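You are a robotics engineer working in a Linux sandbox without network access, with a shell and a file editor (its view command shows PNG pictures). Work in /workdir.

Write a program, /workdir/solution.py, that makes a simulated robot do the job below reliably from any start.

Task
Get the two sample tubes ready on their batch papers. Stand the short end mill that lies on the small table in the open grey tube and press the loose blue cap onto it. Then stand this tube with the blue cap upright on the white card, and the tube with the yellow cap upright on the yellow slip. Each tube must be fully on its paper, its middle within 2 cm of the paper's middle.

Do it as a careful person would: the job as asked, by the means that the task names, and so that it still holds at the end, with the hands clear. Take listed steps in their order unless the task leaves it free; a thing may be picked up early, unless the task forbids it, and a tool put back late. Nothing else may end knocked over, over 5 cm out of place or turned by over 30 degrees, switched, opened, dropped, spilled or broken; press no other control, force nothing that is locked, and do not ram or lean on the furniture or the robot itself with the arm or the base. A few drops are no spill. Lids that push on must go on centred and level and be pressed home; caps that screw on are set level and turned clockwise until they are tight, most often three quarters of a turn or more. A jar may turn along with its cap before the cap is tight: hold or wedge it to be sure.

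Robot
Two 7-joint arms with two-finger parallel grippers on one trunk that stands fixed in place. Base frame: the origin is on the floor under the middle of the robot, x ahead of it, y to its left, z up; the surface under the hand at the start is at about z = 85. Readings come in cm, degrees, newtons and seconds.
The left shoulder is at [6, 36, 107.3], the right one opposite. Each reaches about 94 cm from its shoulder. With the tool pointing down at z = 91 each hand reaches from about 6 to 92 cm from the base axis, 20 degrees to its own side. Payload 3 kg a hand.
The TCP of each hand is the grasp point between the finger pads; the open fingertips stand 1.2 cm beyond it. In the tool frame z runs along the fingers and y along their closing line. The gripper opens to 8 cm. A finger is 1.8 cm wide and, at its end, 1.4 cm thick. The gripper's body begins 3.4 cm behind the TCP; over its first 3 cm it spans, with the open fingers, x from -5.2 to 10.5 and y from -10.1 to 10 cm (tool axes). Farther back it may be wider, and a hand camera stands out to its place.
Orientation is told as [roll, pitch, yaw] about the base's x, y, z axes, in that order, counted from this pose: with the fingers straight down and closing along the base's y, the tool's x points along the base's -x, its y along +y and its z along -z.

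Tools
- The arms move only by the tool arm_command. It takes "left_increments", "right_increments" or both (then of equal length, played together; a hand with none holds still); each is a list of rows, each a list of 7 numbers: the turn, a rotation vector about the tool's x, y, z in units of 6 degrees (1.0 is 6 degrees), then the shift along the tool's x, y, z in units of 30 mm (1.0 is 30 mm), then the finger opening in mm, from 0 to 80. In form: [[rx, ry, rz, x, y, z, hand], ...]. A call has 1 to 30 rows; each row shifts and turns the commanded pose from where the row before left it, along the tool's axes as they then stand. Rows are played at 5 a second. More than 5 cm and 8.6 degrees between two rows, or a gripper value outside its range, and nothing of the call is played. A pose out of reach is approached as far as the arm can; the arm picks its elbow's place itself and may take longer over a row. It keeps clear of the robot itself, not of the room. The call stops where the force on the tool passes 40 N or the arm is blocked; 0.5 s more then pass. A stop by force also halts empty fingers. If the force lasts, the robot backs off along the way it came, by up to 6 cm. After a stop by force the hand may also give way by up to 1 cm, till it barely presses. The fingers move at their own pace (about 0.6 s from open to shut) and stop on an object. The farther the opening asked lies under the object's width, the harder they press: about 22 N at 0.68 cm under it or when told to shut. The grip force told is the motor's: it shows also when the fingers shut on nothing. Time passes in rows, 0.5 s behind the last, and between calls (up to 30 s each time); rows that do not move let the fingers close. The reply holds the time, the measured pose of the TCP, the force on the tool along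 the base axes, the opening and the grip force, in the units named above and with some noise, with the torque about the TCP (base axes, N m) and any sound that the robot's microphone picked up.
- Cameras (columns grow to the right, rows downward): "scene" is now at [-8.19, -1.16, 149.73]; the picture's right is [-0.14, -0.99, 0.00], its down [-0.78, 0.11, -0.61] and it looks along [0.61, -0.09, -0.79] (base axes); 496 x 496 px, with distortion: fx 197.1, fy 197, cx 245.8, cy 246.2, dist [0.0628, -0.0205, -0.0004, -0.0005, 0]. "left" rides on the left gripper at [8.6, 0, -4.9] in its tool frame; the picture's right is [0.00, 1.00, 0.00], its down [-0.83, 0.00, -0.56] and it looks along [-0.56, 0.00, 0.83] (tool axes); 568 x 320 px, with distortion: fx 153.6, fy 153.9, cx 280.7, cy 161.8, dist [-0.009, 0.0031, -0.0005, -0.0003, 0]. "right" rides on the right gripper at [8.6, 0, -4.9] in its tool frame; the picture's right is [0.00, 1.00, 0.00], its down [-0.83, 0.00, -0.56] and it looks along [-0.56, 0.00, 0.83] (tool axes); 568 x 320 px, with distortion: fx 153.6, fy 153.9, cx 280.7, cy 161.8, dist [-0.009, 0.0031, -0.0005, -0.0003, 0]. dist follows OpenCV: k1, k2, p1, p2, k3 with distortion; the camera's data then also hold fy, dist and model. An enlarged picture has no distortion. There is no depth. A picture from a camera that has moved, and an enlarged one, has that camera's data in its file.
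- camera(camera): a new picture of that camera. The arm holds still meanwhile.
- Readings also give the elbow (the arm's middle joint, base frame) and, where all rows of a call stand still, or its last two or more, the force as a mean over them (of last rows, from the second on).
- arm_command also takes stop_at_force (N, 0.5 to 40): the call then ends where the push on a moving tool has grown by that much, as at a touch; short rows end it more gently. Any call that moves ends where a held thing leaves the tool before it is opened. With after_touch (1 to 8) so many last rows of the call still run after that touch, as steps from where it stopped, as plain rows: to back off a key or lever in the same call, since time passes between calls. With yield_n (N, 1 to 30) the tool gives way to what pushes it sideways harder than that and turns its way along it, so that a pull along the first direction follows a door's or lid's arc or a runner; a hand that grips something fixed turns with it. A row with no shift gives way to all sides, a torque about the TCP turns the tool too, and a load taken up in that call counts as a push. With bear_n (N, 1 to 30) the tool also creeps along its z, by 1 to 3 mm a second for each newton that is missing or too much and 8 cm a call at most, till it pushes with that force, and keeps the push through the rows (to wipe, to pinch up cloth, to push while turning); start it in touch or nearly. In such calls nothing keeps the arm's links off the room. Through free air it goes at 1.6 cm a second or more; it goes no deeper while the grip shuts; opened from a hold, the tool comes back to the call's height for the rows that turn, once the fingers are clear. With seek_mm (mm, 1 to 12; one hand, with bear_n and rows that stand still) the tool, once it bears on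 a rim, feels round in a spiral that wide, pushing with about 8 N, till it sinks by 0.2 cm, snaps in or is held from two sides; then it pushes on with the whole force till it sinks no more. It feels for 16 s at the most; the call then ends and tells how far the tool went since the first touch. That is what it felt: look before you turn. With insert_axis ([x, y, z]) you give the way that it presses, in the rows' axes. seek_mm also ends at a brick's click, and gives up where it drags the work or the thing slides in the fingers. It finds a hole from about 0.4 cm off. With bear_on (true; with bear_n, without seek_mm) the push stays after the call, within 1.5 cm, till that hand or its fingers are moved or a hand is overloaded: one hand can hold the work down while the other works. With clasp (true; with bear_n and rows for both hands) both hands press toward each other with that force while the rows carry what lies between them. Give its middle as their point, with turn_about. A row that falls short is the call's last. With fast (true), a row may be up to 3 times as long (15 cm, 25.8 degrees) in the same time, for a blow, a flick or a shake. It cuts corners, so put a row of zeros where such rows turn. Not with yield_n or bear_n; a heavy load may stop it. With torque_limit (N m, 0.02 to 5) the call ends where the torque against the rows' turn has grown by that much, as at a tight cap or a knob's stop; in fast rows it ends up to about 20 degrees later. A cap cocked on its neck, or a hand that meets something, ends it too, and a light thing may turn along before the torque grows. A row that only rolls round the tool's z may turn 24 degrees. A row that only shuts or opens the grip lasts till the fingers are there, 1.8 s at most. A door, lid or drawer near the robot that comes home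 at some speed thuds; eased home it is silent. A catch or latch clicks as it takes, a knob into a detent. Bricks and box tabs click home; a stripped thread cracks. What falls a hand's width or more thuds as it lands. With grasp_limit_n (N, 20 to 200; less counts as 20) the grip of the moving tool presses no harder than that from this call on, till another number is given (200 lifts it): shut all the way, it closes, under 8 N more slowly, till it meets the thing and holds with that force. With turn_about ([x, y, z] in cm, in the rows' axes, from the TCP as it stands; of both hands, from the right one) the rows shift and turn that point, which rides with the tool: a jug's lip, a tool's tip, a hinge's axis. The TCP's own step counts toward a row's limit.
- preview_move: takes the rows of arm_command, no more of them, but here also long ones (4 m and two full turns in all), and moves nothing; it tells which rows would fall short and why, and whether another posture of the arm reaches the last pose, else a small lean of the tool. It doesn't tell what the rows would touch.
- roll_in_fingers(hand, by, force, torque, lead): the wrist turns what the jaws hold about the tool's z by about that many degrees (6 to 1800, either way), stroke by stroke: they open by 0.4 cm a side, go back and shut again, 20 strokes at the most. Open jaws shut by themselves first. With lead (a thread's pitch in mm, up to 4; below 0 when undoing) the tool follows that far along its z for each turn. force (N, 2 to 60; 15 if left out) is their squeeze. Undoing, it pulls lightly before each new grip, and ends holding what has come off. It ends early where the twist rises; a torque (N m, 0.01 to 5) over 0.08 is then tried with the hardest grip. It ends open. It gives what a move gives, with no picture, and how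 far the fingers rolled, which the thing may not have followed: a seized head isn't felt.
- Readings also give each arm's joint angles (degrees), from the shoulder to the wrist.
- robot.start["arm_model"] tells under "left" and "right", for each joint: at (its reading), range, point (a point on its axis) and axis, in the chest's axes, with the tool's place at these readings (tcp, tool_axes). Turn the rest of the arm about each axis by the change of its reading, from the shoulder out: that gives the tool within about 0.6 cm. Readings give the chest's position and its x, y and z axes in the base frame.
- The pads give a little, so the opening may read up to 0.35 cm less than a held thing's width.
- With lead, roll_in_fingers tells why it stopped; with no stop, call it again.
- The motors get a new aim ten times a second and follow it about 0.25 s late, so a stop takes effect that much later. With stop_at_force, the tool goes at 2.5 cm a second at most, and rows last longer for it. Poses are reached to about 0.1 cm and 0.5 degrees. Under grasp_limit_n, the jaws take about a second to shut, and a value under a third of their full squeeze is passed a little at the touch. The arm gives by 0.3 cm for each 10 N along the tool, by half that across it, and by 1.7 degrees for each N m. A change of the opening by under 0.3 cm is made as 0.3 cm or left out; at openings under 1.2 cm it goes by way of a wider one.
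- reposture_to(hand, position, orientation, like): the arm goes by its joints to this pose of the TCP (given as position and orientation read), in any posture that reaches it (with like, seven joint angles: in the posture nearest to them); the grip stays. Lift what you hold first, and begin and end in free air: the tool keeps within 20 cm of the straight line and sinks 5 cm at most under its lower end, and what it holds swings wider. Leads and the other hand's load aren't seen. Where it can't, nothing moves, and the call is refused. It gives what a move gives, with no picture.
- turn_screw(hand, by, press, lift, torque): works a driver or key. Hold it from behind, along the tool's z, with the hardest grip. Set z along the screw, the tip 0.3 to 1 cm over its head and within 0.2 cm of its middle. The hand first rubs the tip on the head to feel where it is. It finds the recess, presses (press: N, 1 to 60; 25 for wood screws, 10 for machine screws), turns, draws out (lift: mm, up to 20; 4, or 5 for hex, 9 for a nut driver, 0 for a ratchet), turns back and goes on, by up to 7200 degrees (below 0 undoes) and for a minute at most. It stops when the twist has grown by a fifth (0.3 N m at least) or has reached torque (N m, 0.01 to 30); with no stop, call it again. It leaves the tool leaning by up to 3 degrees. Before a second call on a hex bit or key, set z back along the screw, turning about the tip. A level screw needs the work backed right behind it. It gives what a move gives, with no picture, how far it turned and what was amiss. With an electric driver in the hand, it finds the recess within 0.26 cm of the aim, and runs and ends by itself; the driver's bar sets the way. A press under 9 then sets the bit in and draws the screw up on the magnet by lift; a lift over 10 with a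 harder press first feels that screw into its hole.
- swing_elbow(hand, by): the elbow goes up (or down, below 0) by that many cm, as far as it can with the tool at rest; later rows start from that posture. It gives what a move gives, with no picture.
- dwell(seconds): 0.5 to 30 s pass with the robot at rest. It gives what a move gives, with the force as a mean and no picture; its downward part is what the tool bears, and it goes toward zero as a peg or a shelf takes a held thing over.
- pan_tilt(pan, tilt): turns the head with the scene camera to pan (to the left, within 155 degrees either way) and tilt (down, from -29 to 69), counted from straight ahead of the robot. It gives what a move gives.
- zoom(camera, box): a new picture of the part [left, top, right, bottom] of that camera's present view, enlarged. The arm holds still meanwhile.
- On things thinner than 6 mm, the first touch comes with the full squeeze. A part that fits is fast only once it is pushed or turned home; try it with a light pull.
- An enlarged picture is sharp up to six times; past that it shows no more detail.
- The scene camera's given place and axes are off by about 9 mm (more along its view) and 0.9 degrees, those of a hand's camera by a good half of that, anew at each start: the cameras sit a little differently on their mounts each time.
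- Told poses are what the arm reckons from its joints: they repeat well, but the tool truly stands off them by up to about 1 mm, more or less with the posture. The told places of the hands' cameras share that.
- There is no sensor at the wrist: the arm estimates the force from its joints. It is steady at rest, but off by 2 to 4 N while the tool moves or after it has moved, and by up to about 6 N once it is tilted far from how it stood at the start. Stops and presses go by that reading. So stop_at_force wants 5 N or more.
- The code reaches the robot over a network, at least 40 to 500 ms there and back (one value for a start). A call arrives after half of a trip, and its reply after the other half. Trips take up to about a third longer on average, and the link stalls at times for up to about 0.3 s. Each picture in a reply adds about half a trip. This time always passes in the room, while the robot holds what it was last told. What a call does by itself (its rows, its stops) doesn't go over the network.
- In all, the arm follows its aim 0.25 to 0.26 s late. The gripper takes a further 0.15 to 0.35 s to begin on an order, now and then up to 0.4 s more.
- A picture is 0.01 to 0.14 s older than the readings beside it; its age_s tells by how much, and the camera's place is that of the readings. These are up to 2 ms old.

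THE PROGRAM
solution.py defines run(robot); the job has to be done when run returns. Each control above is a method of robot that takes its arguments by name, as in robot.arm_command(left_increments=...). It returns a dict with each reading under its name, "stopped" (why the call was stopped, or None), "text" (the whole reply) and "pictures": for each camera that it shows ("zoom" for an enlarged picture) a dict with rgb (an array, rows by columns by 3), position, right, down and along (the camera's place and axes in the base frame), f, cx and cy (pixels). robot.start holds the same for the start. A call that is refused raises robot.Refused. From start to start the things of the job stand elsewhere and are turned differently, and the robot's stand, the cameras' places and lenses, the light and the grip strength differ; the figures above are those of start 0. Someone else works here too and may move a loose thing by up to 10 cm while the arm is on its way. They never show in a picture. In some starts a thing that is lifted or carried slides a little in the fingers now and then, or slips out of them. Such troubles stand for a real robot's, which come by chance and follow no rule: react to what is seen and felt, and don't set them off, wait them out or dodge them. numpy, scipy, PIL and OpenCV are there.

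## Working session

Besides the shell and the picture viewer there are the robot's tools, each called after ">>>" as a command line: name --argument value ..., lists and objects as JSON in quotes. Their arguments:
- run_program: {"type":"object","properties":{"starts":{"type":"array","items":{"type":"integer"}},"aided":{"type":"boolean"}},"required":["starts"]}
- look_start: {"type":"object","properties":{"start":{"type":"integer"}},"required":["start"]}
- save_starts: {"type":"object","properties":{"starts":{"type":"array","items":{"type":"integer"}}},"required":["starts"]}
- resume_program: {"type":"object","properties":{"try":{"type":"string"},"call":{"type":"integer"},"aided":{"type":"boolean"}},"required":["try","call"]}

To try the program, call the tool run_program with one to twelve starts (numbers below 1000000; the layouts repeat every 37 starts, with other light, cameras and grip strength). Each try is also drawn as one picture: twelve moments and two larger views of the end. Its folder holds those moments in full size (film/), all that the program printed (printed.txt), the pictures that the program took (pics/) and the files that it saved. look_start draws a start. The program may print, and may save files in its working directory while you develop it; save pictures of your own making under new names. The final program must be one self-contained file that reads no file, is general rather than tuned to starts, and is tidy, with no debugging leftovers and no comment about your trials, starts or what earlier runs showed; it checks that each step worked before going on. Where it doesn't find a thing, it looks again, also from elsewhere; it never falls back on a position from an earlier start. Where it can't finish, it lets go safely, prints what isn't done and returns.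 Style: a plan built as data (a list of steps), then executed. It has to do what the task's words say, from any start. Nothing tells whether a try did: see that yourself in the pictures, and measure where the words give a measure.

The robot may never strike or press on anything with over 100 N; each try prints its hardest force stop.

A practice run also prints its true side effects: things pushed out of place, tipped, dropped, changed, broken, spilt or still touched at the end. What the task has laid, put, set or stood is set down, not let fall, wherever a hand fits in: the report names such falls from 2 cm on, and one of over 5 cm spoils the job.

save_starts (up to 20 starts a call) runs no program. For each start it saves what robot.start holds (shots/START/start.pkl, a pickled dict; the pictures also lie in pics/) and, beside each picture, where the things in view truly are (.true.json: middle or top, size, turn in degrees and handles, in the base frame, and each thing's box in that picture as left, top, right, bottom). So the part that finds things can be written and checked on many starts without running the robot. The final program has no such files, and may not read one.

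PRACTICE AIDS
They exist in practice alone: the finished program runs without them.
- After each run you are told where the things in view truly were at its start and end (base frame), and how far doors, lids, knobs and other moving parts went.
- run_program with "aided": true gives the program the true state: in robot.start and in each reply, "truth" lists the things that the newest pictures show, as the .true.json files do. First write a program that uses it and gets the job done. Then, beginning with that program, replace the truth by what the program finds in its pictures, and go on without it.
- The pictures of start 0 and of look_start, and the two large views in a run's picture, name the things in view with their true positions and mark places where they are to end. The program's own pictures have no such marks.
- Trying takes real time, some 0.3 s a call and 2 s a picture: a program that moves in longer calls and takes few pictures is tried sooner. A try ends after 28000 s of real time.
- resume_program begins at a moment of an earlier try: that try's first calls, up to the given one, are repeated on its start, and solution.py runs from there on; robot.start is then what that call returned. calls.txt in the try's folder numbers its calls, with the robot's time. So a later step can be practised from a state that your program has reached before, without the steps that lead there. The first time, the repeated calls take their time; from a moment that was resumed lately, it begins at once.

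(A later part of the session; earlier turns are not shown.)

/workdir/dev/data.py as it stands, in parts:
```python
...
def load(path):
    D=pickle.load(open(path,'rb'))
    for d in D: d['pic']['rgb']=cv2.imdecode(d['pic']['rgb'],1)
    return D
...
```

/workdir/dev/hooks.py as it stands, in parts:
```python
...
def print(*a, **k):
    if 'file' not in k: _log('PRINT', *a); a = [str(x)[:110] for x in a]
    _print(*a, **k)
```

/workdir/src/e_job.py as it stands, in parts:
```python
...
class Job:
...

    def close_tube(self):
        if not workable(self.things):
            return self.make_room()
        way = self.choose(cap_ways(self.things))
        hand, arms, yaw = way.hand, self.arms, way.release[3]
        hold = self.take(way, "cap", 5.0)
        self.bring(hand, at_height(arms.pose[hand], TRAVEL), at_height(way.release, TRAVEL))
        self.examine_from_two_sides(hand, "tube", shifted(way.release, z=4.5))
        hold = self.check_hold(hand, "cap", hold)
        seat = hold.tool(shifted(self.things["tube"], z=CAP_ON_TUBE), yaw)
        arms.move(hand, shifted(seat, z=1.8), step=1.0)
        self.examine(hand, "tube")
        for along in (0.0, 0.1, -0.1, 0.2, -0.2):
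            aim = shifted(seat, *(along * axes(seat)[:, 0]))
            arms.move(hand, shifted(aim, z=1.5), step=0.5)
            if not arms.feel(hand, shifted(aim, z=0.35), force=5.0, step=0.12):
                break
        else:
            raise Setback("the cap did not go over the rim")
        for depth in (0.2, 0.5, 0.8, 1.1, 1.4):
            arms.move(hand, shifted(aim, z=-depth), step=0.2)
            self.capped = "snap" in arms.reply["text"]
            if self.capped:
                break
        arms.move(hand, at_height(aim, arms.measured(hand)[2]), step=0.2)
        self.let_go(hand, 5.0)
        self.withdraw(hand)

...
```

>>> run_program --starts '[1,2,3,4,5,6,7,9,10,13,16,18]' --aided true

```text
start 1: the program ran to its end; ended at 190 s after 120 calls; force stops 0; side effects: none; picture: runs/010_start1/film.png
truly, at the start (base frame, cm): short sample mill middle [56.5, -3.0, 85.5], turned 90.0 degrees; tube top [57.5, -17.6, 85.4], turned -2.0 degrees; short tool tube middle [57.5, -17.6, 89.7], turned -2.0 degrees; batch card middle [68.0, -34.0, 85.0], turned 90.0 degrees; short tool tube middle [38.4, 16.5, 89.7], turned -109.0 degrees; spent batch slip middle [66.0, 10.0, 85.0], its own corners [[69.8, 3.7, 85.0], [69.8, 16.4, 85.0], [62.2, 16.4, 85.0], [62.2, 3.7, 85.0]], 100% lying open; tube cap middle [38.4, 16.5, 94.0], turned -109.0 degrees; rubber stamp middle [50.0, -37.0, 88.9], turned 90.0 degrees; tube cap middle [54.0, -24.0, 85.7], turned 90.0 degrees; ink pad middle [33.0, -32.0, 85.8], turned 90.0 degrees; sample cup middle [30.0, -10.0, 88.0], turned 90.0 degrees
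truly, at the end (base frame, cm): short sample mill middle [62.1, -18.0, 89.8], turned -156.0 degrees; tube top [62.0, -18.0, 85.4], turned -3.0 degrees; short tool tube middle [62.0, -18.0, 89.7], turned -3.0 degrees; batch card middle [68.0, -34.0, 85.0], turned 90.0 degrees; short tool tube middle [38.4, 16.5, 89.7], turned -109.0 degrees; spent batch slip middle [66.0, 10.0, 85.0], its own corners [[69.8, 3.7, 85.0], [69.8, 16.4, 85.0], [62.2, 16.4, 85.0], [62.2, 3.7, 85.0]], 100% lying open; tube cap middle [38.4, 16.5, 94.0], turned -109.0 degrees; rubber stamp middle [50.0, -37.0, 88.9], turned 90.0 degrees; tube cap middle [54.0, -24.1, 85.7], turned 90.0 degrees; ink pad middle [33.0, -32.0, 85.8], turned 90.0 degrees
setback: stopped in row 15 (left hand): the arm was blocked; the commanded pose is now the measured one
setback: stopped in row 3 (left hand): the arm was blocked; the commanded pose is now the measured one
setback: stopped in row 3 (left hand): the arm was blocked; the commanded pose is now the measured one
setback: stopped in row 3 (left hand): the arm was blocked; the commanded pose is now the measured one
setback: stopped in row 3 (left hand): the arm was blocked; the commanded pose is now the measured one
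setback: the cap did not go over the rim
not done: press the blue cap onto the grey tube; stand the blue-capped tube on the white card; stand the yello

start 2: the program ran to its end; ended at 252 s after 172 calls; force stops 0; side effects: none; picture: runs/010_start2/film.png
truly, at the start (base frame, cm): short sample mill middle [56.5, 7.0, 85.5], turned 90.0 degrees; tube top [37.0, -5.4, 85.4], turned -84.0 degrees; short tool tube middle [37.0, -5.4, 89.7], turned -84.0 degrees; batch card middle [68.0, -24.0, 85.0], turned 90.0 degrees; short tool tube middle [52.8, -0.1, 89.7], turned 177.0 degrees; spent batch slip middle [66.0, 20.0, 85.0], its own corners [[69.8, 13.7, 85.0], [69.8, 26.3, 85.0], [62.2, 26.3, 85.0], [62.2, 13.6, 85.0]], 100% lying open; rubber stamp middle [50.0, -27.0, 88.9], turned 90.0 degrees; tube cap middle [52.8, -0.1, 94.0], turned 177.0 degrees; tube cap middle [54.0, -14.0, 85.7], turned 90.0 degrees; ink pad middle [33.0, -22.0, 85.8], turned 90.0 degrees; sample cup middle [30.0, 0.0, 88.0], turned 90.0 degrees; emergency stop middle [64.7, -62.0, 113.0], slid to -0.0 (shut 0.0, open 0.8)
truly, at the end (base frame, cm): short sample mill middle [67.9, -24.2, 89.9], turned 14.0 degrees; tube top [68.0, -23.9, 85.4], turned -83.0 degrees; short tool tube middle [68.0, -23.9, 89.7], turned -83.0 degrees; batch card middle [68.0, -24.0, 85.0], turned 90.0 degrees; short tool tube middle [65.9, 19.8, 89.7], turned 175.0 degrees; spent batch slip middle [66.0, 20.0, 85.0], its own corners [[69.8, 13.6, 85.0], [69.8, 26.3, 85.0], [62.2, 26.3, 85.0], [62.2, 13.6, 85.0]], 100% lying open; tube cap middle [65.9, 19.8, 94.0], turned 175.0 degrees; tube cap middle [68.0, -23.9, 94.1], turned 33.0 degrees; rubber stamp middle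 [50.0, -27.0, 88.9], turned 90.0 degrees; ink pad middle [33.0, -22.0, 85.8], turned 90.0 degrees
truly, parts that move: emergency stop slides from 0 (shut) to 8 (open) mm: -0 at the start, -0 to -0 on the way, -0 at the end
all steps done

start 3: the program ran to its end; ended at 237 s after 152 calls; force stops 0; side effects: none; picture: runs/010_start3/film.png
truly, at the start (base frame, cm): short sample mill middle [53.5, -7.0, 85.5], turned -90.0 degrees; tube top [62.2, 15.3, 85.4], turned -100.0 degrees; short tool tube middle [62.2, 15.3, 89.7], turned -100.0 degrees; batch card middle [42.0, 24.0, 85.0], turned -90.0 degrees; short tool tube middle [72.2, -17.8, 89.7], turned -88.0 degrees; spent batch slip middle [44.0, -20.0, 85.0], its own corners [[40.2, -13.7, 85.0], [40.2, -26.4, 85.0], [47.8, -26.4, 85.0], [47.8, -13.7, 85.0]], 100% lying open; tube cap middle [72.2, -17.8, 94.0], turned -88.0 degrees; rubber stamp middle [60.0, 27.0, 88.9], turned -90.0 degrees; tube cap middle [56.0, 14.0, 85.7], turned -90.0 degrees; emergency stop middle [45.3, 62.0, 113.0], slid to -0.0 (shut 0.0, open 0.8); ink pad middle [77.0, 22.0, 85.8], turned -90.0 degrees; sample cup middle [80.0, 0.0, 88.0], turned -90.0 degrees; park key middle [47.7, 66.0, 105.0], slid to -0.0 (shut 0.0, open 0.4); clamp switch middle [47.4, 66.5, 95.0], turned to 0.0 degrees (shut 0.0, open 60.0); reference key middle [47.7, 72.5, 105.0], slid to -0.0 (shut 0.0, open 0.4); bottle cap middle [74.0, 68.0, 98.0], turned -90.0 degrees
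truly, at the end (base frame, cm): short sample mill middle [42.1, 24.2, 89.9], turned 179.0 degrees; tube top [42.0, 24.0, 85.4], turned -100.0 degrees; short tool tube middle [42.0, 24.0, 89.7], turned -100.0 degrees; batch card middle [42.0, 24.0, 85.0], turned -90.0 degrees; short tool tube middle [44.1, -20.0, 89.7], turned -87.0 degrees; spent batch slip middle [44.0, -20.0, 85.0], its own corners [[40.2, -13.7, 85.0], [40.2, -26.4, 85.0], [47.8, -26.4, 85.0], [47.8, -13.7, 85.0]], 100% lying open; tube cap middle [44.1, -20.0, 94.0], turned -87.0 degrees; tube cap middle [42.0, 24.0, 94.1], turned 0.0 degrees; rubber stamp middle [60.0, 27.0, 88.9], turned -90.0 degrees; emergency stop middle [45.3, 62.0, 113.0], slid to -0.0 (shut 0.0, open 0.8); ink pad middle [77.0, 22.0, 85.8], turned -90.0 degrees; park key middle [47.7, 66.0, 105.0], slid to -0.0 (shut 0.0, open 0.4); clamp switch middle [47.4, 66.5, 95.0], turned to 0.0 degrees (shut 0.0, open 60.0); reference key middle [47.7, 72.5, 105.0], slid to -0.0 (shut 0.0, open 0.4)
truly, parts that move: emergency stop slides from 0 (shut) to 8 (open) mm: -0 at the start, -0 to -0 on the way, -0 at the end; park key slides from 0 (shut) to 4 (open) mm: -0 at the start, -0 to -0 on the way, -0 at the end; clamp switch turns from 0 (shut) to 60 (open) degrees: 0 at the start, 0 to 0 on the way, 0 at the end; reference key slides from 0 (shut) to 4 (open) mm: -0 at the start, -0 to -0 on the way, -0 at the end
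all steps done

start 4: the program ran to its end; ended at 218 s after 143 calls; force stops 0; side effects: none; picture: runs/010_start4/film.png
truly, at the start (base frame, cm): short sample mill middle [53.5, -7.0, 85.5], turned -90.0 degrees; tube top [35.1, 19.7, 85.4], turned 2.0 degrees; short tool tube middle [35.1, 19.7, 89.7], turned 2.0 degrees; batch card middle [42.0, 24.0, 85.0], turned -90.0 degrees; short tool tube middle [49.7, -30.4, 89.7], turned 153.0 degrees; spent batch slip middle [44.0, -20.0, 85.0], its own corners [[40.2, -13.7, 85.0], [40.2, -26.4, 85.0], [47.8, -26.4, 85.0], [47.8, -13.7, 85.0]], 100% lying open; tube cap middle [49.7, -30.4, 94.0], turned 153.0 degrees; rubber stamp middle [60.0, 27.0, 88.9], turned -90.0 degrees; tube cap middle [56.0, 14.0, 85.7], turned -90.0 degrees; ink pad middle [77.0, 22.0, 85.8], turned -90.0 degrees; emergency stop middle [45.3, 62.0, 113.0], slid to -0.0 (shut 0.0, open 0.8); sample cup middle [80.0, 0.0, 88.0], turned -90.0 degrees; park key middle [47.7, 66.0, 105.0], slid to -0.0 (shut 0.0, open 0.4)
truly, at the end (base frame, cm): short sample mill middle [41.9, 23.9, 89.9], turned 45.0 degrees; tube top [42.0, 24.0, 85.4], turned 2.0 degrees; short tool tube middle [42.0, 24.0, 89.7], turned 2.0 degrees; batch card middle [42.0, 24.0, 85.0], turned -90.0 degrees; short tool tube middle [44.0, -19.9, 89.7], turned 154.0 degrees; spent batch slip middle [44.0, -20.0, 85.0], its own corners [[40.2, -13.7, 85.0], [40.2, -26.4, 85.0], [47.8, -26.3, 85.0], [47.8, -13.6, 85.0]], 100% lying open; tube cap middle [44.0, -19.9, 94.0], turned 154.0 degrees; tube cap middle [42.0, 24.0, 94.1], turned -75.0 degrees; rubber stamp middle [60.0, 27.0, 88.9], turned -90.0 degrees; emergency stop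 middle [45.3, 62.0, 113.0], slid to -0.0 (shut 0.0, open 0.8); ink pad middle [77.0, 22.0, 85.8], turned -90.0 degrees; park key middle [47.7, 66.0, 105.0], slid to -0.0 (shut 0.0, open 0.4); clamp switch middle [47.4, 66.5, 95.0], turned to 0.0 degrees (shut 0.0, open 60.0)
truly, parts that move: emergency stop slides from 0 (shut) to 8 (open) mm: -0 at the start, -0 to -0 on the way, -0 at the end; park key slides from 0 (shut) to 4 (open) mm: -0 at the start, -0 to -0 on the way, -0 at the end; clamp switch turns from 0 (shut) to 60 (open) degrees: 0 at the start, 0 to 0 on the way, 0 at the end
setback: mill moved [53.5 -7. ] -> [54.9  1.3]
all steps done

start 5: the program ran to its end; ended at 235 s after 129 calls; force stops 0; side effects: none; picture: runs/010_start5/film.png
truly, at the start (base frame, cm): short sample mill middle [66.4, 7.0, 85.5], turned 90.0 degrees; tube top [53.2, 8.9, 85.4], turned 174.0 degrees; short tool tube middle [53.2, 8.9, 89.7], turned 174.0 degrees; batch card middle [78.0, -24.0, 85.0], turned 90.0 degrees; short tool tube middle [58.0, 2.6, 89.7], turned -75.0 degrees; spent batch slip middle [76.0, 20.0, 85.0], its own corners [[79.8, 13.7, 85.0], [79.8, 26.4, 85.0], [72.2, 26.4, 85.0], [72.2, 13.7, 85.0]], 100% lying open; tube cap middle [58.0, 2.6, 94.0], turned -75.0 degrees; ink pad middle [43.0, -22.0, 85.8], turned 90.0 degrees; sample cup middle [40.0, 0.0, 88.0], turned 90.0 degrees; rubber stamp middle [60.0, -27.0, 88.9], turned 90.0 degrees; tube cap middle [64.0, -14.0, 85.7], turned 90.0 degrees
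truly, at the end (base frame, cm): short sample mill middle [78.1, -24.0, 89.9], turned -4.0 degrees; tube top [78.0, -24.0, 85.4], turned 175.0 degrees; short tool tube middle [78.0, -24.0, 89.7], turned 175.0 degrees; batch card middle [78.0, -24.0, 85.0], turned 90.0 degrees; short tool tube middle [76.0, 20.0, 89.7], turned -75.0 degrees; spent batch slip middle [76.0, 20.0, 85.0], its own corners [[79.8, 13.7, 85.0], [79.8, 26.4, 85.0], [72.2, 26.4, 85.0], [72.2, 13.7, 85.0]], 100% lying open; rubber stamp middle [60.0, -27.0, 88.9], turned 90.0 degrees; tube cap middle [76.0, 20.0, 94.0], turned -75.0 degrees; tube cap middle [78.0, -24.0, 94.1], turned 166.0 degrees; ink pad middle [43.0, -22.0, 85.8], turned 90.0 degrees; sample cup middle [40.0, 0.0, 88.0], turned 90.0 degrees; bottle cap middle [46.0, -68.0, 98.0], turned 90.0 degrees
all steps done

start 6: the program ran to its end; ended at 195 s after 129 calls; force stops 0; side effects: none; picture: runs/010_start6/film.png
truly, at the start (base frame, cm): short sample mill middle [66.5, 2.0, 85.5], turned 90.0 degrees; tube top [51.5, -12.9, 85.4], turned -173.0 degrees; short tool tube middle [51.5, -12.9, 89.7], turned -173.0 degrees; batch card middle [78.0, -29.0, 85.0], turned 90.0 degrees; short tool tube middle [61.5, 24.0, 89.7], turned 169.0 degrees; spent batch slip middle [76.0, 15.0, 85.0], its own corners [[79.8, 8.7, 85.0], [79.8, 21.3, 85.0], [72.2, 21.3, 85.0], [72.2, 8.6, 85.0]], 100% lying open; tube cap middle [61.5, 24.0, 94.0], turned 169.0 degrees; rubber stamp middle [60.0, -32.0, 88.9], turned 90.0 degrees; ink pad middle [43.0, -27.0, 85.8], turned 90.0 degrees; tube cap middle [64.0, -19.0, 85.7], turned 90.0 degrees; sample cup middle [40.0, -5.0, 88.0], turned 90.0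 degrees
truly, at the end (base frame, cm): short sample mill middle [78.1, -29.0, 89.9], turned 147.0 degrees; tube top [78.1, -29.0, 85.4], turned -174.0 degrees; short tool tube middle [78.1, -29.0, 89.7], turned -174.0 degrees; batch card middle [78.0, -29.0, 85.0], turned 90.0 degrees; short tool tube middle [76.0, 15.1, 89.7], turned 170.0 degrees; spent batch slip middle [76.0, 15.0, 85.0], its own corners [[79.8, 8.7, 85.0], [79.8, 21.4, 85.0], [72.2, 21.4, 85.0], [72.2, 8.7, 85.0]], 100% lying open; rubber stamp middle [60.0, -32.0, 88.9], turned 90.0 degrees; tube cap middle [76.0, 15.1, 94.0], turned 170.0 degrees; tube cap middle [78.1, -29.0, 94.1], turned 119.0 degrees; ink pad middle [43.0, -27.0, 85.8], turned 90.0 degrees; sample cup middle [40.0, -5.0, 88.0], turned 90.0 degrees; bottle cap middle [46.0, -73.0, 98.0], turned 90.0 degrees
all steps done

start 7: the program ran to its end; ended at 217 s after 150 calls; force stops 0; side effects: none; picture: runs/010_start7/film.png
truly, at the start (base frame, cm): short sample mill middle [66.4, 7.0, 85.5], turned 90.0 degrees; tube top [71.7, 3.3, 85.4], turned -130.0 degrees; short tool tube middle [71.7, 3.3, 89.7], turned -130.0 degrees; batch card middle [78.0, -24.0, 85.0], turned 90.0 degrees; short tool tube middle [75.8, 32.8, 89.7], turned -161.0 degrees; spent batch slip middle [76.0, 20.0, 85.0], its own corners [[79.8, 13.7, 85.0], [79.8, 26.4, 85.0], [72.2, 26.4, 85.0], [72.2, 13.7, 85.0]], 100% lying open; tube cap middle [75.8, 32.8, 94.0], turned -161.0 degrees; rubber stamp middle [60.0, -27.0, 88.9], turned 90.0 degrees; tube cap middle [64.0, -14.0, 85.7], turned 90.0 degrees; ink pad middle [43.0, -22.0, 85.8], turned 90.0 degrees; sample cup middle [40.0, 0.0, 88.0], turned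 90.0 degrees
truly, at the end (base frame, cm): short sample mill middle [78.0, -23.9, 89.9], turned -3.0 degrees; tube top [77.9, -24.0, 85.4], turned -131.0 degrees; short tool tube middle [77.9, -24.0, 89.7], turned -131.0 degrees; batch card middle [78.0, -24.0, 85.0], turned 90.0 degrees; short tool tube middle [75.8, 19.7, 89.7], turned -165.0 degrees; spent batch slip middle [76.0, 20.1, 85.0], its own corners [[79.8, 13.7, 85.0], [79.8, 26.4, 85.0], [72.2, 26.4, 85.0], [72.2, 13.7, 85.0]], 100% lying open; rubber stamp middle [60.0, -27.0, 88.9], turned 90.0 degrees; tube cap middle [75.8, 19.7, 94.0], turned -165.0 degrees; tube cap middle [77.9, -24.0, 94.1], turned 120.0 degrees; ink pad middle [43.0, -22.0, 85.8], turned 90.0 degrees; sample cup middle [40.0, 0.0, 88.0], turned 90.0 degrees; bottle cap middle [46.0, -68.0, 98.0], turned 90.0 degrees
all steps done

start 9: the program ran to its end; ended at 232 s after 148 calls; force stops 0; side effects: none; picture: runs/010_start9/film.png
truly, at the start (base frame, cm): short sample mill middle [53.5, -7.0, 85.5], turned -90.0 degrees; tube top [44.9, -4.3, 85.4], turned 84.0 degrees; short tool tube middle [44.9, -4.3, 89.7], turned 84.0 degrees; batch card middle [42.0, 24.0, 85.0], turned -90.0 degrees; short tool tube middle [69.2, -1.7, 89.7], turned 20.0 degrees; spent batch slip middle [44.0, -20.0, 85.0], its own corners [[40.2, -13.7, 85.0], [40.2, -26.4, 85.0], [47.8, -26.4, 85.0], [47.8, -13.7, 85.0]], 100% lying open; rubber stamp middle [60.0, 27.0, 88.9], turned -90.0 degrees; tube cap middle [69.2, -1.7, 94.0], turned 20.0 degrees; tube cap middle [56.0, 14.0, 85.7], turned -90.0 degrees; ink pad middle [77.0, 22.0, 85.8], turned -90.0 degrees; sample cup middle [80.0, 0.0,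 88.0], turned -90.0 degrees
truly, at the end (base frame, cm): short sample mill middle [42.0, 24.1, 89.9], turned 178.0 degrees; tube top [42.0, 24.0, 85.4], turned 84.0 degrees; short tool tube middle [42.0, 24.0, 89.7], turned 84.0 degrees; batch card middle [42.0, 24.0, 85.0], turned -90.0 degrees; short tool tube middle [44.0, -20.0, 89.7], turned 20.0 degrees; spent batch slip middle [44.0, -20.0, 85.0], its own corners [[40.2, -13.7, 85.0], [40.2, -26.4, 85.0], [47.8, -26.4, 85.0], [47.8, -13.7, 85.0]], 100% lying open; tube cap middle [44.0, -20.0, 94.0], turned 20.0 degrees; tube cap middle [42.0, 24.0, 94.1], turned 0.0 degrees; rubber stamp middle [60.0, 27.0, 88.9], turned -90.0 degrees; emergency stop middle [45.3, 62.0, 113.0], slid to -0.0 (shut 0.0, open 0.8); ink pad middle [77.0, 22.0, 85.8], turned -90.0 degrees; park key middle [47.7, 66.0, 105.0], slid to -0.0 (shut 0.0, open 0.4); clamp switch middle [47.4, 66.5, 95.0], turned to 0.0 degrees (shut 0.0, open 60.0); reference key middle [47.7, 72.5, 105.0], slid to -0.0 (shut 0.0, open 0.4)
truly, parts that move: clamp switch turns from 0 (shut) to 60 (open) degrees: 0 at the start, 0 to 0 on the way, 0 at the end; emergency stop slides from 0 (shut) to 8 (open) mm: -0 at the start, -0 to -0 on the way, -0 at the end; park key slides from 0 (shut) to 4 (open) mm: -0 at the start, -0 to -0 on the way, -0 at the end; reference key slides from 0 (shut) to 4 (open) mm: -0 at the start, -0 to -0 on the way, -0 at the end
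all steps done

start 10: the program ran to its end; ended at 291 s after 194 calls; force stops 0; side effects: none; picture: runs/010_start10/film.png
truly, at the start (base frame, cm): short sample mill middle [61.4, 7.0, 85.5], turned 90.0 degrees; tube top [80.4, -3.3, 85.4], turned 113.0 degrees; short tool tube middle [80.4, -3.3, 89.7], turned 113.0 degrees; batch card middle [73.0, -24.0, 85.0], turned 90.0 degrees; short tool tube middle [52.8, 7.3, 89.7], turned 177.0 degrees; spent batch slip middle [71.0, 20.0, 85.0], its own corners [[74.8, 13.7, 85.0], [74.8, 26.4, 85.0], [67.2, 26.4, 85.0], [67.2, 13.7, 85.0]], 100% lying open; tube cap middle [52.8, 7.3, 94.0], turned 177.0 degrees; rubber stamp middle [55.0, -27.0, 88.9], turned 90.0 degrees; emergency stop middle [69.7, -62.0, 113.0], slid to -0.0 (shut 0.0, open 0.8); tube cap middle [59.0, -14.0, 85.7], turned 90.0 degrees; ink pad middle [38.0, -22.0, 85.8], turned 90.0 degrees; sample cup middle [35.0, 0.0, 88.0], turned 90.0 degrees
truly, at the end (base frame, cm): short sample mill middle [73.1, -24.1, 89.9], turned 54.0 degrees; tube top [73.0, -24.0, 85.4], turned 113.0 degrees; short tool tube middle [73.0, -24.0, 89.7], turned 113.0 degrees; batch card middle [73.0, -24.0, 85.0], turned 90.0 degrees; short tool tube middle [71.0, 19.9, 89.7], turned 177.0 degrees; spent batch slip middle [71.0, 20.0, 85.0], its own corners [[74.8, 13.7, 85.0], [74.8, 26.4, 85.0], [67.2, 26.4, 85.0], [67.2, 13.7, 85.0]], 100% lying open; tube cap middle [71.0, 19.9, 94.0], turned 177.0 degrees; rubber stamp middle [55.0, -27.0, 88.9], turned 90.0 degrees; tube cap middle [73.0, -24.0, 94.1], turned 116.0 degrees; ink pad middle [38.0, -22.0, 85.8], turned 90.0 degrees; sample cup middle [35.0, 0.0, 88.0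], turned 90.0 degrees; bottle cap middle [41.0, -68.0, 98.0], turned 90.0 degrees
truly, parts that move: emergency stop slides from 0 (shut) to 8 (open) mm: -0 at the start, -0 to -0 on the way, -0 at the end
setback: stopped in row 5 (left hand): the held thing left the tool; the commanded pose is now the measured on
all steps done

start 13: the program ran to its end; ended at 46 s after 27 calls; force stops 0; side effects: none; picture: runs/010_start13/film.png
truly, at the start (base frame, cm): short sample mill middle [56.5, -3.0, 85.5], turned 90.0 degrees; tube top [36.5, -19.4, 85.4], turned 180.0 degrees; short tool tube middle [36.5, -19.4, 89.7], turned 180.0 degrees; batch card middle [68.0, -34.0, 85.0], turned 90.0 degrees; short tool tube middle [55.4, 0.4, 89.7], turned 12.0 degrees; spent batch slip middle [66.0, 10.0, 85.0], its own corners [[69.8, 3.7, 85.0], [69.8, 16.4, 85.0], [62.2, 16.4, 85.0], [62.2, 3.7, 85.0]], 100% lying open; rubber stamp middle [50.0, -37.0, 88.9], turned 90.0 degrees; tube cap middle [54.0, -24.0, 85.7], turned 90.0 degrees; ink pad middle [33.0, -32.0, 85.8], turned 90.0 degrees; tube cap middle [55.4, 0.4, 94.0], turned 12.0 degrees; sample cup middle [30.0, -10.0, 88.0], turned 90.0 degrees; bottle cap middle [36.0, -78.0, 98.0], turned 90.0 degrees; bath concentrate bottle middle [36.0, -78.0, 91.7], turned 90.0 degrees
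truly, at the end (base frame, cm): short sample mill middle [56.5, -3.0, 85.5], turned 90.0 degrees; tube top [36.5, -19.4, 85.4], turned 180.0 degrees; short tool tube middle [36.5, -19.4, 89.7], turned 180.0 degrees; batch card middle [68.0, -34.0, 85.0], turned 90.0 degrees; short tool tube middle [55.4, 0.4, 89.7], turned 12.0 degrees; spent batch slip middle [66.0, 10.0, 85.0], its own corners [[69.8, 3.7, 85.0], [69.8, 16.4, 85.0], [62.2, 16.4, 85.0], [62.2, 3.7, 85.0]], 100% lying open; rubber stamp middle [50.0, -37.0, 88.9], turned 90.0 degrees; tube cap middle [55.4, 0.4, 94.0], turned 12.0 degrees; tube cap middle [54.0, -24.0, 85.7], turned 90.0 degrees; ink pad middle [33.0, -32.0, 85.8], turned 90.0 degrees
setback: stopped in row 15 (left hand): the arm was blocked; the commanded pose is now the measured one
setback: stopped in row 4 (left hand): the arm was blocked; the commanded pose is now the measured one
setback: stopped in row 3 (left hand): the arm was blocked; the commanded pose is now the measured one
setback: stopped in row 3 (left hand): the arm was blocked; the commanded pose is now the measured one
setback: stopped in row 3 (left hand): the arm was blocked; the commanded pose is now the measured one
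setback: stopped in row 3 (left hand): the arm was blocked; the commanded pose is now the measured one
not done: stand the end mill in the grey tube; press the blue cap onto the grey tube; stand the blue-capped tu

start 16: the program ran to its end; ended at 291 s after 190 calls; force stops 0; side effects: none; picture: runs/010_start16/film.png
truly, at the start (base frame, cm): short sample mill middle [53.5, -7.0, 85.5], turned -90.0 degrees; tube top [55.9, -14.0, 85.4], turned 168.0 degrees; short tool tube middle [55.9, -14.0, 89.7], turned 168.0 degrees; batch card middle [42.0, 24.0, 85.0], turned -90.0 degrees; short tool tube middle [67.0, -10.2, 89.7], turned -88.0 degrees; spent batch slip middle [44.0, -20.0, 85.0], its own corners [[40.2, -13.7, 85.0], [40.2, -26.3, 85.0], [47.8, -26.3, 85.0], [47.8, -13.6, 85.0]], 100% lying open; tube cap middle [56.0, 14.0, 85.7], turned -90.0 degrees; rubber stamp middle [60.0, 27.0, 88.9], turned -90.0 degrees; ink pad middle [77.0, 22.0, 85.8], turned -90.0 degrees; tube cap middle [67.0, -10.2, 94.0], turned -88.0 degrees; sample cup middle [80.0, 0.0, 88.0], turned -90.0 degrees
truly, at the end (base frame, cm): short sample mill middle [42.0, 23.9, 89.9], turned -178.0 degrees; tube top [42.0, 23.9, 85.4], turned 168.0 degrees; short tool tube middle [42.0, 23.9, 89.7], turned 168.0 degrees; batch card middle [42.0, 24.0, 85.0], turned -90.0 degrees; short tool tube middle [44.1, -20.0, 89.7], turned -89.0 degrees; spent batch slip middle [44.0, -20.0, 85.0], its own corners [[40.2, -13.7, 85.0], [40.2, -26.4, 85.0], [47.8, -26.4, 85.0], [47.8, -13.7, 85.0]], 100% lying open; tube cap middle [44.1, -20.0, 94.0], turned -89.0 degrees; tube cap middle [42.0, 23.9, 94.1], turned 0.0 degrees; rubber stamp middle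 [60.0, 27.0, 88.9], turned -90.0 degrees; emergency stop middle [45.3, 62.0, 113.0], slid to -0.0 (shut 0.0, open 0.8); ink pad middle [77.0, 22.0, 85.8], turned -90.0 degrees; park key middle [47.6, 66.0, 105.0], slid to -0.0 (shut 0.0, open 0.4); clamp switch middle [47.3, 66.5, 95.0], turned to 0.0 degrees (shut 0.0, open 60.0); reference key middle [47.6, 72.5, 105.0], slid to -0.0 (shut 0.0, open 0.4)
truly, parts that move: emergency stop slides from 0 (shut) to 8 (open) mm: -0 at the start, -0 to -0 on the way, -0 at the end; park key slides from 0 (shut) to 4 (open) mm: -0 at the start, -0 to -0 on the way, -0 at the end; clamp switch turns from 0 (shut) to 60 (open) degrees: 0 at the start, 0 to 0 on the way, 0 at the end; reference key slides from 0 (shut) to 4 (open) mm: -0 at the start, -0 to -0 on the way, -0 at the end
setback: the cap did not go over the rim
all steps done

start 18: the program ran to its end; ended at 247 s after 149 calls; force stops 0; side effects: none; picture: runs/010_start18/film.png
truly, at the start (base frame, cm): short sample mill middle [56.4, 7.0, 85.5], turned 90.0 degrees; tube top [75.2, -15.1, 85.4], turned -35.0 degrees; short tool tube middle [75.2, -15.1, 89.7], turned -35.0 degrees; batch card middle [68.0, -24.0, 85.0], turned 90.0 degrees; short tool tube middle [25.8, 15.1, 89.7], turned -174.0 degrees; spent batch slip middle [66.0, 20.0, 85.0], its own corners [[69.8, 13.7, 85.0], [69.8, 26.4, 85.0], [62.2, 26.4, 85.0], [62.2, 13.7, 85.0]], 100% lying open; rubber stamp middle [50.0, -27.0, 88.9], turned 90.0 degrees; tube cap middle [54.0, -14.0, 85.7], turned 90.0 degrees; tube cap middle [25.8, 15.1, 94.0], turned -174.0 degrees; sample cup middle [30.0, 0.0, 88.0], turned 90.0 degrees; ink pad middle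 [33.0, -22.0, 85.8], turned 90.0 degrees
truly, at the end (base frame, cm): short sample mill middle [68.0, -23.7, 89.9], turned 125.0 degrees; tube top [68.0, -23.9, 85.4], turned -34.0 degrees; short tool tube middle [68.0, -23.9, 89.7], turned -34.0 degrees; batch card middle [68.0, -24.0, 85.0], turned 90.0 degrees; short tool tube middle [66.3, 19.7, 89.7], turned -175.0 degrees; spent batch slip middle [66.0, 20.0, 85.0], its own corners [[69.8, 13.7, 85.0], [69.8, 26.4, 85.0], [62.2, 26.4, 85.0], [62.2, 13.7, 85.0]], 100% lying open; tube cap middle [66.3, 19.7, 94.0], turned -175.0 degrees; tube cap middle [68.0, -23.9, 94.1], turned 106.0 degrees; rubber stamp middle [50.0, -27.0, 88.9], turned 90.0 degrees; ink pad middle [33.0, -22.0, 85.8], turned 90.0 degrees
setback: stopped in row 8 (right hand): the held thing left the tool; the commanded pose is now the measured o
all steps done
```

```bash
cd /workdir; grep -B2 -m2 "was blocked" runs/010_start13/log.txt | cut -c1-200; for s in 10 18; do grep -B2 -A1 "left the tool" runs/010_start$s/log.txt | grep -v PRINT | sed "s/\['stopped.*\]/STOP/" | cut -c1-210; done; python3 - <<'E'
import pickle
for s in (1,13):
    D=pickle.load(open(f'/workdir/runs/010_start{s}/data.pkl','rb'))
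    for d in D[:1]+D[5:6]+D[10:11]: print(d['n'],d['state']['left_position'],d['state']['left_joint angles'],d['state']['left_elbow'])
E
```

```text
[ 14   24.6]    survey/calibrate r [ 68.01 -34.02 105.01] [  0.  -0. -30.] F [0.7, 0.0, 0.0] w 8.0 0.0  
[ 16   24.6] SURVEY {'tube': (array([ 36.5, -19.4,  89.7]), 180.0, 0), 'yellow': (array([55.4,  0.4, 89.7]), 12.0, 0), 'mill': (array([56.5, -3. , 85.5]), 90.0, 90), 'cap': (array([ 54. , -24. ,  85.7
[ 17   30.1]    fill/make_room/carry/choose l [ 34.34  38.51 119.86] [-0. -1.  0.] F [0.3, -0.8, 1.0] w 8.0 0.0 ['the left forearm leant on something, up to 16 N', 'stops so far: 1', 'stopped in row 1
[ 17   30.1] PRINT setback: stopped in row 15 (left hand): the arm was blocked; the commanded pose is now the measured one
[ 48   69.4]    fill/take:mill l [65.35  6.94 86.23] [  0.  -0. 180.] F [0.4, -0.9, -0.6] w 2.98 0.0  
[ 49   70.8]    fill/take:mill l [65.33  6.93 86.32] [  0.  -0. 180.] F [0.2, -1.8, -0.9] w 0.9 30.4  
[ 50   72.4]    fill/take:mill l [65.3   6.94 88.83] [  0.  -0. 180.] F [-0.5, -0.5, 0.4] w 0.0 23.1 STOPt90
[ 51   73.8]    stand_back/let_go l [65.3   6.95 88.82] [  0.  -0. 180.] F [-0.5, -0.4, 0.4] w 2.21 0.1  mill[61.5  8.6 85.5]t90
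[ 29   47.7]    fill/take:mill r [60.35  7.   88.77] [  0.   0. 180.] F [2.1, -1.7, -1.0] w 0.9 30.7  mill[56.4  7.  87.9]t90
[ 30   47.7] HELD mill off [-0.    0.    0.09] tilt 90
[ 31   50.1]    fill r [ 60.7    6.44 104.51] [ -0.  -0. 174.] F [2.3, 2.8, 0.3] w 0.0 22.8 ['heard: thud', 'stopped in row 8 (right hand): the held thing left the tool; the commanded pose is now the measured o
[ 32   51.6]    stand_back/let_go r [ 60.69   6.46 104.51] [ -0.  -0. 174.] F [0.6, 1.1, 1.4] w 2.19 0.0  mill[52.6  7.1 85.5]t90
4 [55.03, 27.98, 117.01] [40.1, -13.4, -27.9, 117.0, -6.3, 74.9, -75.4] [8.31, 39.11, 139.69]
10 [65.99, 9.99, 104.97] [44.0, 21.1, -23.8, 95.1, 8.9, 66.0, -132.1] [21.58, 25.59, 134.1]
23 [55.01, 19.96, 116.97] [106.2, -38.6, -68.8, 111.3, -35.8, 85.8, -44.4] [18.2, 50.51, 133.9]
4 [54.98, 28.02, 116.98] [39.5, -13.6, -27.4, 117.3, -6.5, 74.8, -75.4] [8.21, 39.11, 139.69]
10 [66.0, 9.97, 104.99] [43.6, 21.0, -23.4, 95.1, 9.2, 66.0, -132.3] [21.58, 25.71, 134.1]
24 [54.98, 20.08, 116.93] [108.8, -43.1, -68.8, 110.8, -39.4, 88.4, -41.8] [19.61, 51.88, 132.41]
```

View /workdir/runs/010_start13/film.png

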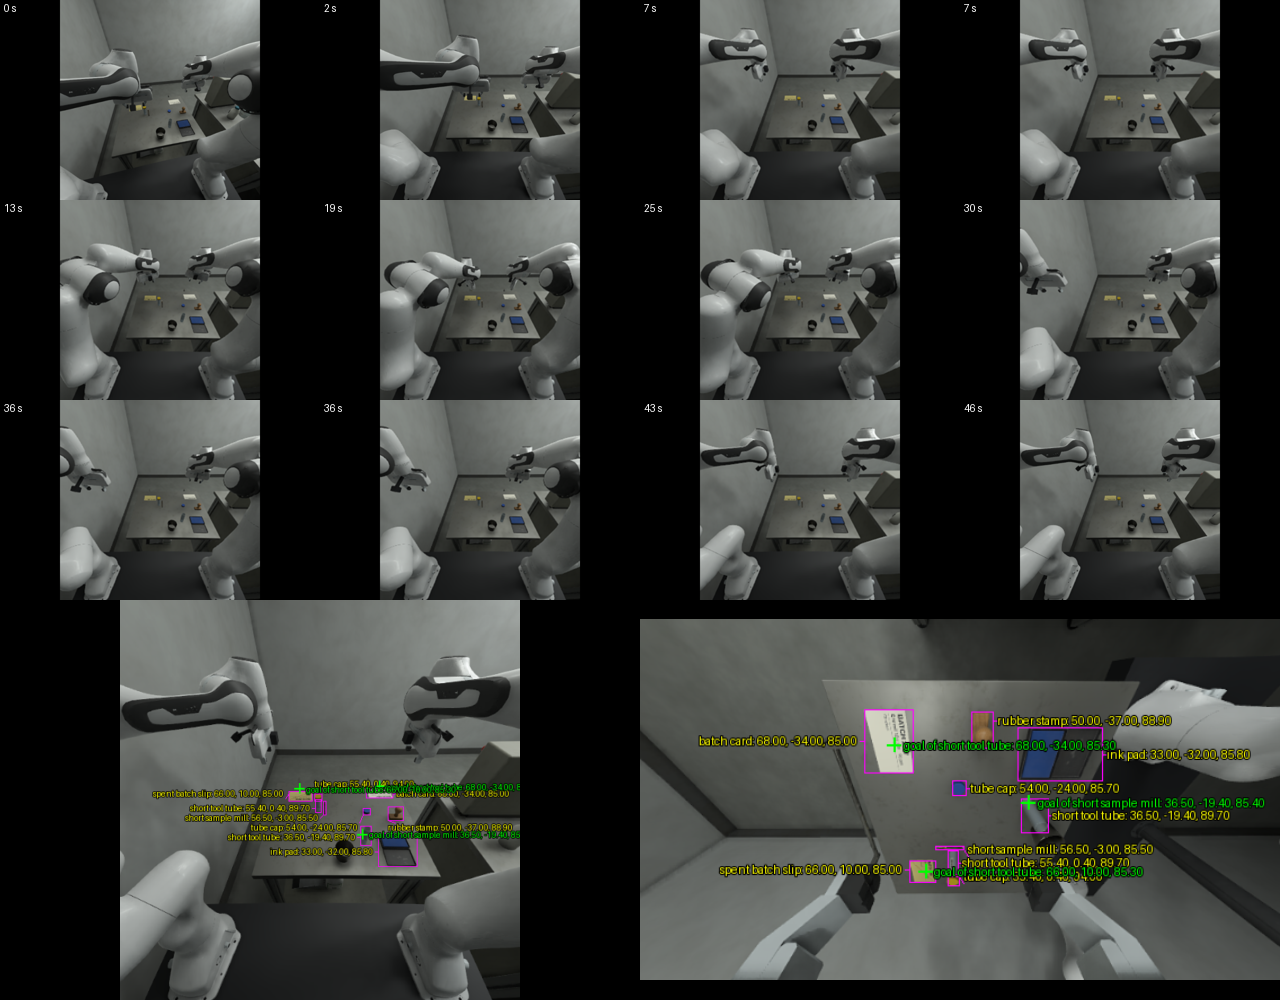

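```bash
cd /workdir; python3 - <<'E'
import pickle,re,numpy as np
for s in (1,2,3,4,5,6,7,9,10,13,16,18):
    D=pickle.load(open(f'/workdir/runs/010_start{s}/data.pkl','rb'))
    L=open(f'runs/010_start{s}/log.txt').read()
    held=[(m[0],np.array(m[1].split(),float),m[2]) for m in re.findall(r'HELD (\w+) off \[(.*?)\] tilt (\d+)',L)]
    big=[(n,o.round(1).tolist(),t) for n,o,t in held if np.abs(o).max()>0.25 or t not in('0','90')]
    ey=[[abs(d['state'][h+'_elbow'][1]) for d in D] for h in('left','right')]
    print(s,'elbow first/max',[(round(e[0]),round(max(e))) for e in ey],len(held),big,'leant' in L,'rimtouches',len(re.findall(r'close_tube [lr].*force on the tool',L)))
E
grep "close_tube [lr]\|close_tube/let_go\|HELD cap" runs/010_start16/log.txt | sed "s/\[.stopped.*one.\]/STOP/; s/close_tube//; s/\[ *-\?0\. *-\?0\./[/" | cut -c1-170 | head -32
```

```text
1 elbow first/max [(39, 58), (36, 43)] 6 [('tube', [-0.0, -0.1, -0.0], '1'), ('mill', [-0.1, -0.0, 0.0], '89')] True rimtouches 5
2 elbow first/max [(36, 55), (37, 38)] 12 [('mill', [-0.1, -0.0, 0.3], '3'), ('yellow', [0.0, 0.0, 0.4], '0')] False rimtouches 0
3 elbow first/max [(36, 40), (36, 38)] 10 [('cap', [0.0, 0.0, 0.0], '1'), ('tube', [0.0, -0.0, 0.1], '1'), ('tube', [0.1, -0.0, -0.0], '1')] False rimtouches 2
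4 elbow first/max [(36, 41), (36, 38)] 8 [('mill', [0.1, -0.0, 0.1], '180')] False rimtouches 1
5 elbow first/max [(36, 40), (37, 52)] 8 [('tube', [-0.0, -0.0, 0.1], '1')] False rimtouches 0
6 elbow first/max [(36, 49), (36, 42)] 8 [('tube', [-0.1, 0.1, 0.1], '1'), ('tube', [0.0, -0.1, -0.1], '1')] False rimtouches 0
7 elbow first/max [(36, 53), (36, 37)] 10 [] False rimtouches 0
9 elbow first/max [(36, 39), (36, 38)] 10 [('tube', [-0.0, -0.0, 0.0], '1'), ('tube', [0.0, 0.0, -0.0], '1'), ('yellow', [0.0, 0.0, -0.0], '1')] False rimtouches 0
10 elbow first/max [(36, 48), (36, 37)] 12 [('yellow', [0.0, 0.0, 0.0], '1'), ('mill', [-0.0, -0.0, -0.0], '180'), ('cap', [-0.0, -0.0, 0.1], '1'), ('cap', [-0.0, 0.0, 0.2], '1')] False rimtouches 2
13 elbow first/max [(39, 52), (36, 38)] 0 [] True rimtouches 0
16 elbow first/max [(36, 40), (36, 38)] 12 [] False rimtouches 5
18 elbow first/max [(37, 49), (36, 38)] 9 [('mill', [0.0, -0.0, 0.1], '2')] False rimtouches 0
[ 82  125.3] HELD cap off [ 0.02 -0.02  0.03] tilt 0
[ 83  130.4]     l [ 46.98   5.83 104.41] [ -60.] F [1.4, 3.0, -1.4] w 3.15 41.8  cap[ 47.    5.8 103.8]t0
[ 88  138.1] HELD cap off [-0.04 -0.03  0.09] tilt 0
[ 89  140.0]     l [47.    5.89 96.32] [ -60.] F [-0.4, 0.5, 1.8] w 3.15 42.1  cap[47.   5.9 95.7]t0
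[ 91  141.2]     l [47.    5.89 96.08] [ -60.] F [-0.7, 0.8, 1.6] w 3.15 41.5  cap[47.   5.9 95.5]t0
[ 92  143.2]     l [47.04  5.87 95.71] [ -60.] F [-0.9, 1.4, 1.6] w 3.15 41.7 ["stopped in row 7 (left hand): the force on the tool changed by as much as was asked; the c
[ 93  144.3]     l [46.89  5.98 96.  ] [ -60.] F [-0.5, 0.9, -1.1] w 3.15 42.3  cap[46.9  6.  95.4]t0
[ 94  146.2]     l [46.96  5.97 95.68] [ -60.] F [-1.4, 1.8, -0.3] w 3.15 42.4 ["stopped in row 6 (left hand): the force on the tool changed by as much as was asked; the 
[ 95  147.2]     l [47.02  5.84 96.06] [ -60.] F [-1.1, 1.9, -1.6] w 3.15 41.7  cap[47.   5.8 95.4]t0
[ 96  149.0]     l [47.03  5.83 95.72] [ -60.] F [-1.0, 2.0, 0.1] w 3.15 42.5 ["stopped in row 6 (left hand): the force on the tool changed by as much as was asked; the c
[ 97  150.0]     l [46.94  6.09 96.06] [ -60.] F [-0.4, 1.6, -1.2] w 3.15 41.9  cap[46.9  6.1 95.4]t0
[ 98  151.9]     l [46.97  6.04 95.69] [ -60.] F [-0.4, 2.2, 0.6] w 3.15 41.4 ["stopped in row 6 (left hand): the force on the tool changed by as much as was asked; the c
[ 99  153.1]     l [47.06  5.8  96.06] [ -60.] F [-0.9, 2.3, -1.0] w 3.15 42.1  cap[47.1  5.8 95.4]t0
[100  154.8]     l [47.09  5.79 95.71] [ -60.] F [-0.9, 1.6, 0.8] w 3.15 42.0 ["stopped in row 5 (left hand): the force on the tool changed by as much as was asked; the c
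[124  197.4] HELD cap off [ 0.02 -0.03 -0.  ] tilt 0
[125  202.5]     l [ 47.02   5.88 104.51] [ -60.] F [0.7, 1.6, -0.8] w 3.15 42.2  cap[ 47.    5.9 103.9]t0
[130  210.3] HELD cap off [ 0.02 -0.   -0.  ] tilt 0
[131  212.1]     l [47.01  5.93 96.35] [ -60.] F [-1.4, 1.6, 1.3] w 3.15 42.3  cap[47.   6.  95.8]t0
[133  213.3]     l [47.01  5.92 96.13] [ -60.] F [-1.3, 1.3, 1.6] w 3.15 41.9  cap[47.   5.9 95.5]t0
[134  216.2]     l [47.    5.9  94.93] [ -60.] F [-1.0, 0.8, 1.6] w 3.15 42.2  cap[47.   5.9 94.3]t0
[135  217.6]     l [47.04  5.88 94.72] [ -60.] F [-1.8, 0.8, 7.9] w 3.15 41.5  cap[47.   5.9 94.1]t0
[136  218.8]     l [47.06  5.79 94.6 ] [ -60.] F [-2.5, 1.2, 16.1] w 3.15 41.8 ['heard: snap'] cap[47.   5.8 94. ]t0
[137  220.2]     l [47.03  5.82 94.61] [ -60.] F [-1.1, -0.1, 9.1] w 3.15 41.9  
[138  222.1]    /let_go l [47.03  5.83 94.61] [ -60.] F [-1.0, 0.5, 0.9] w 4.98 0.0  
```

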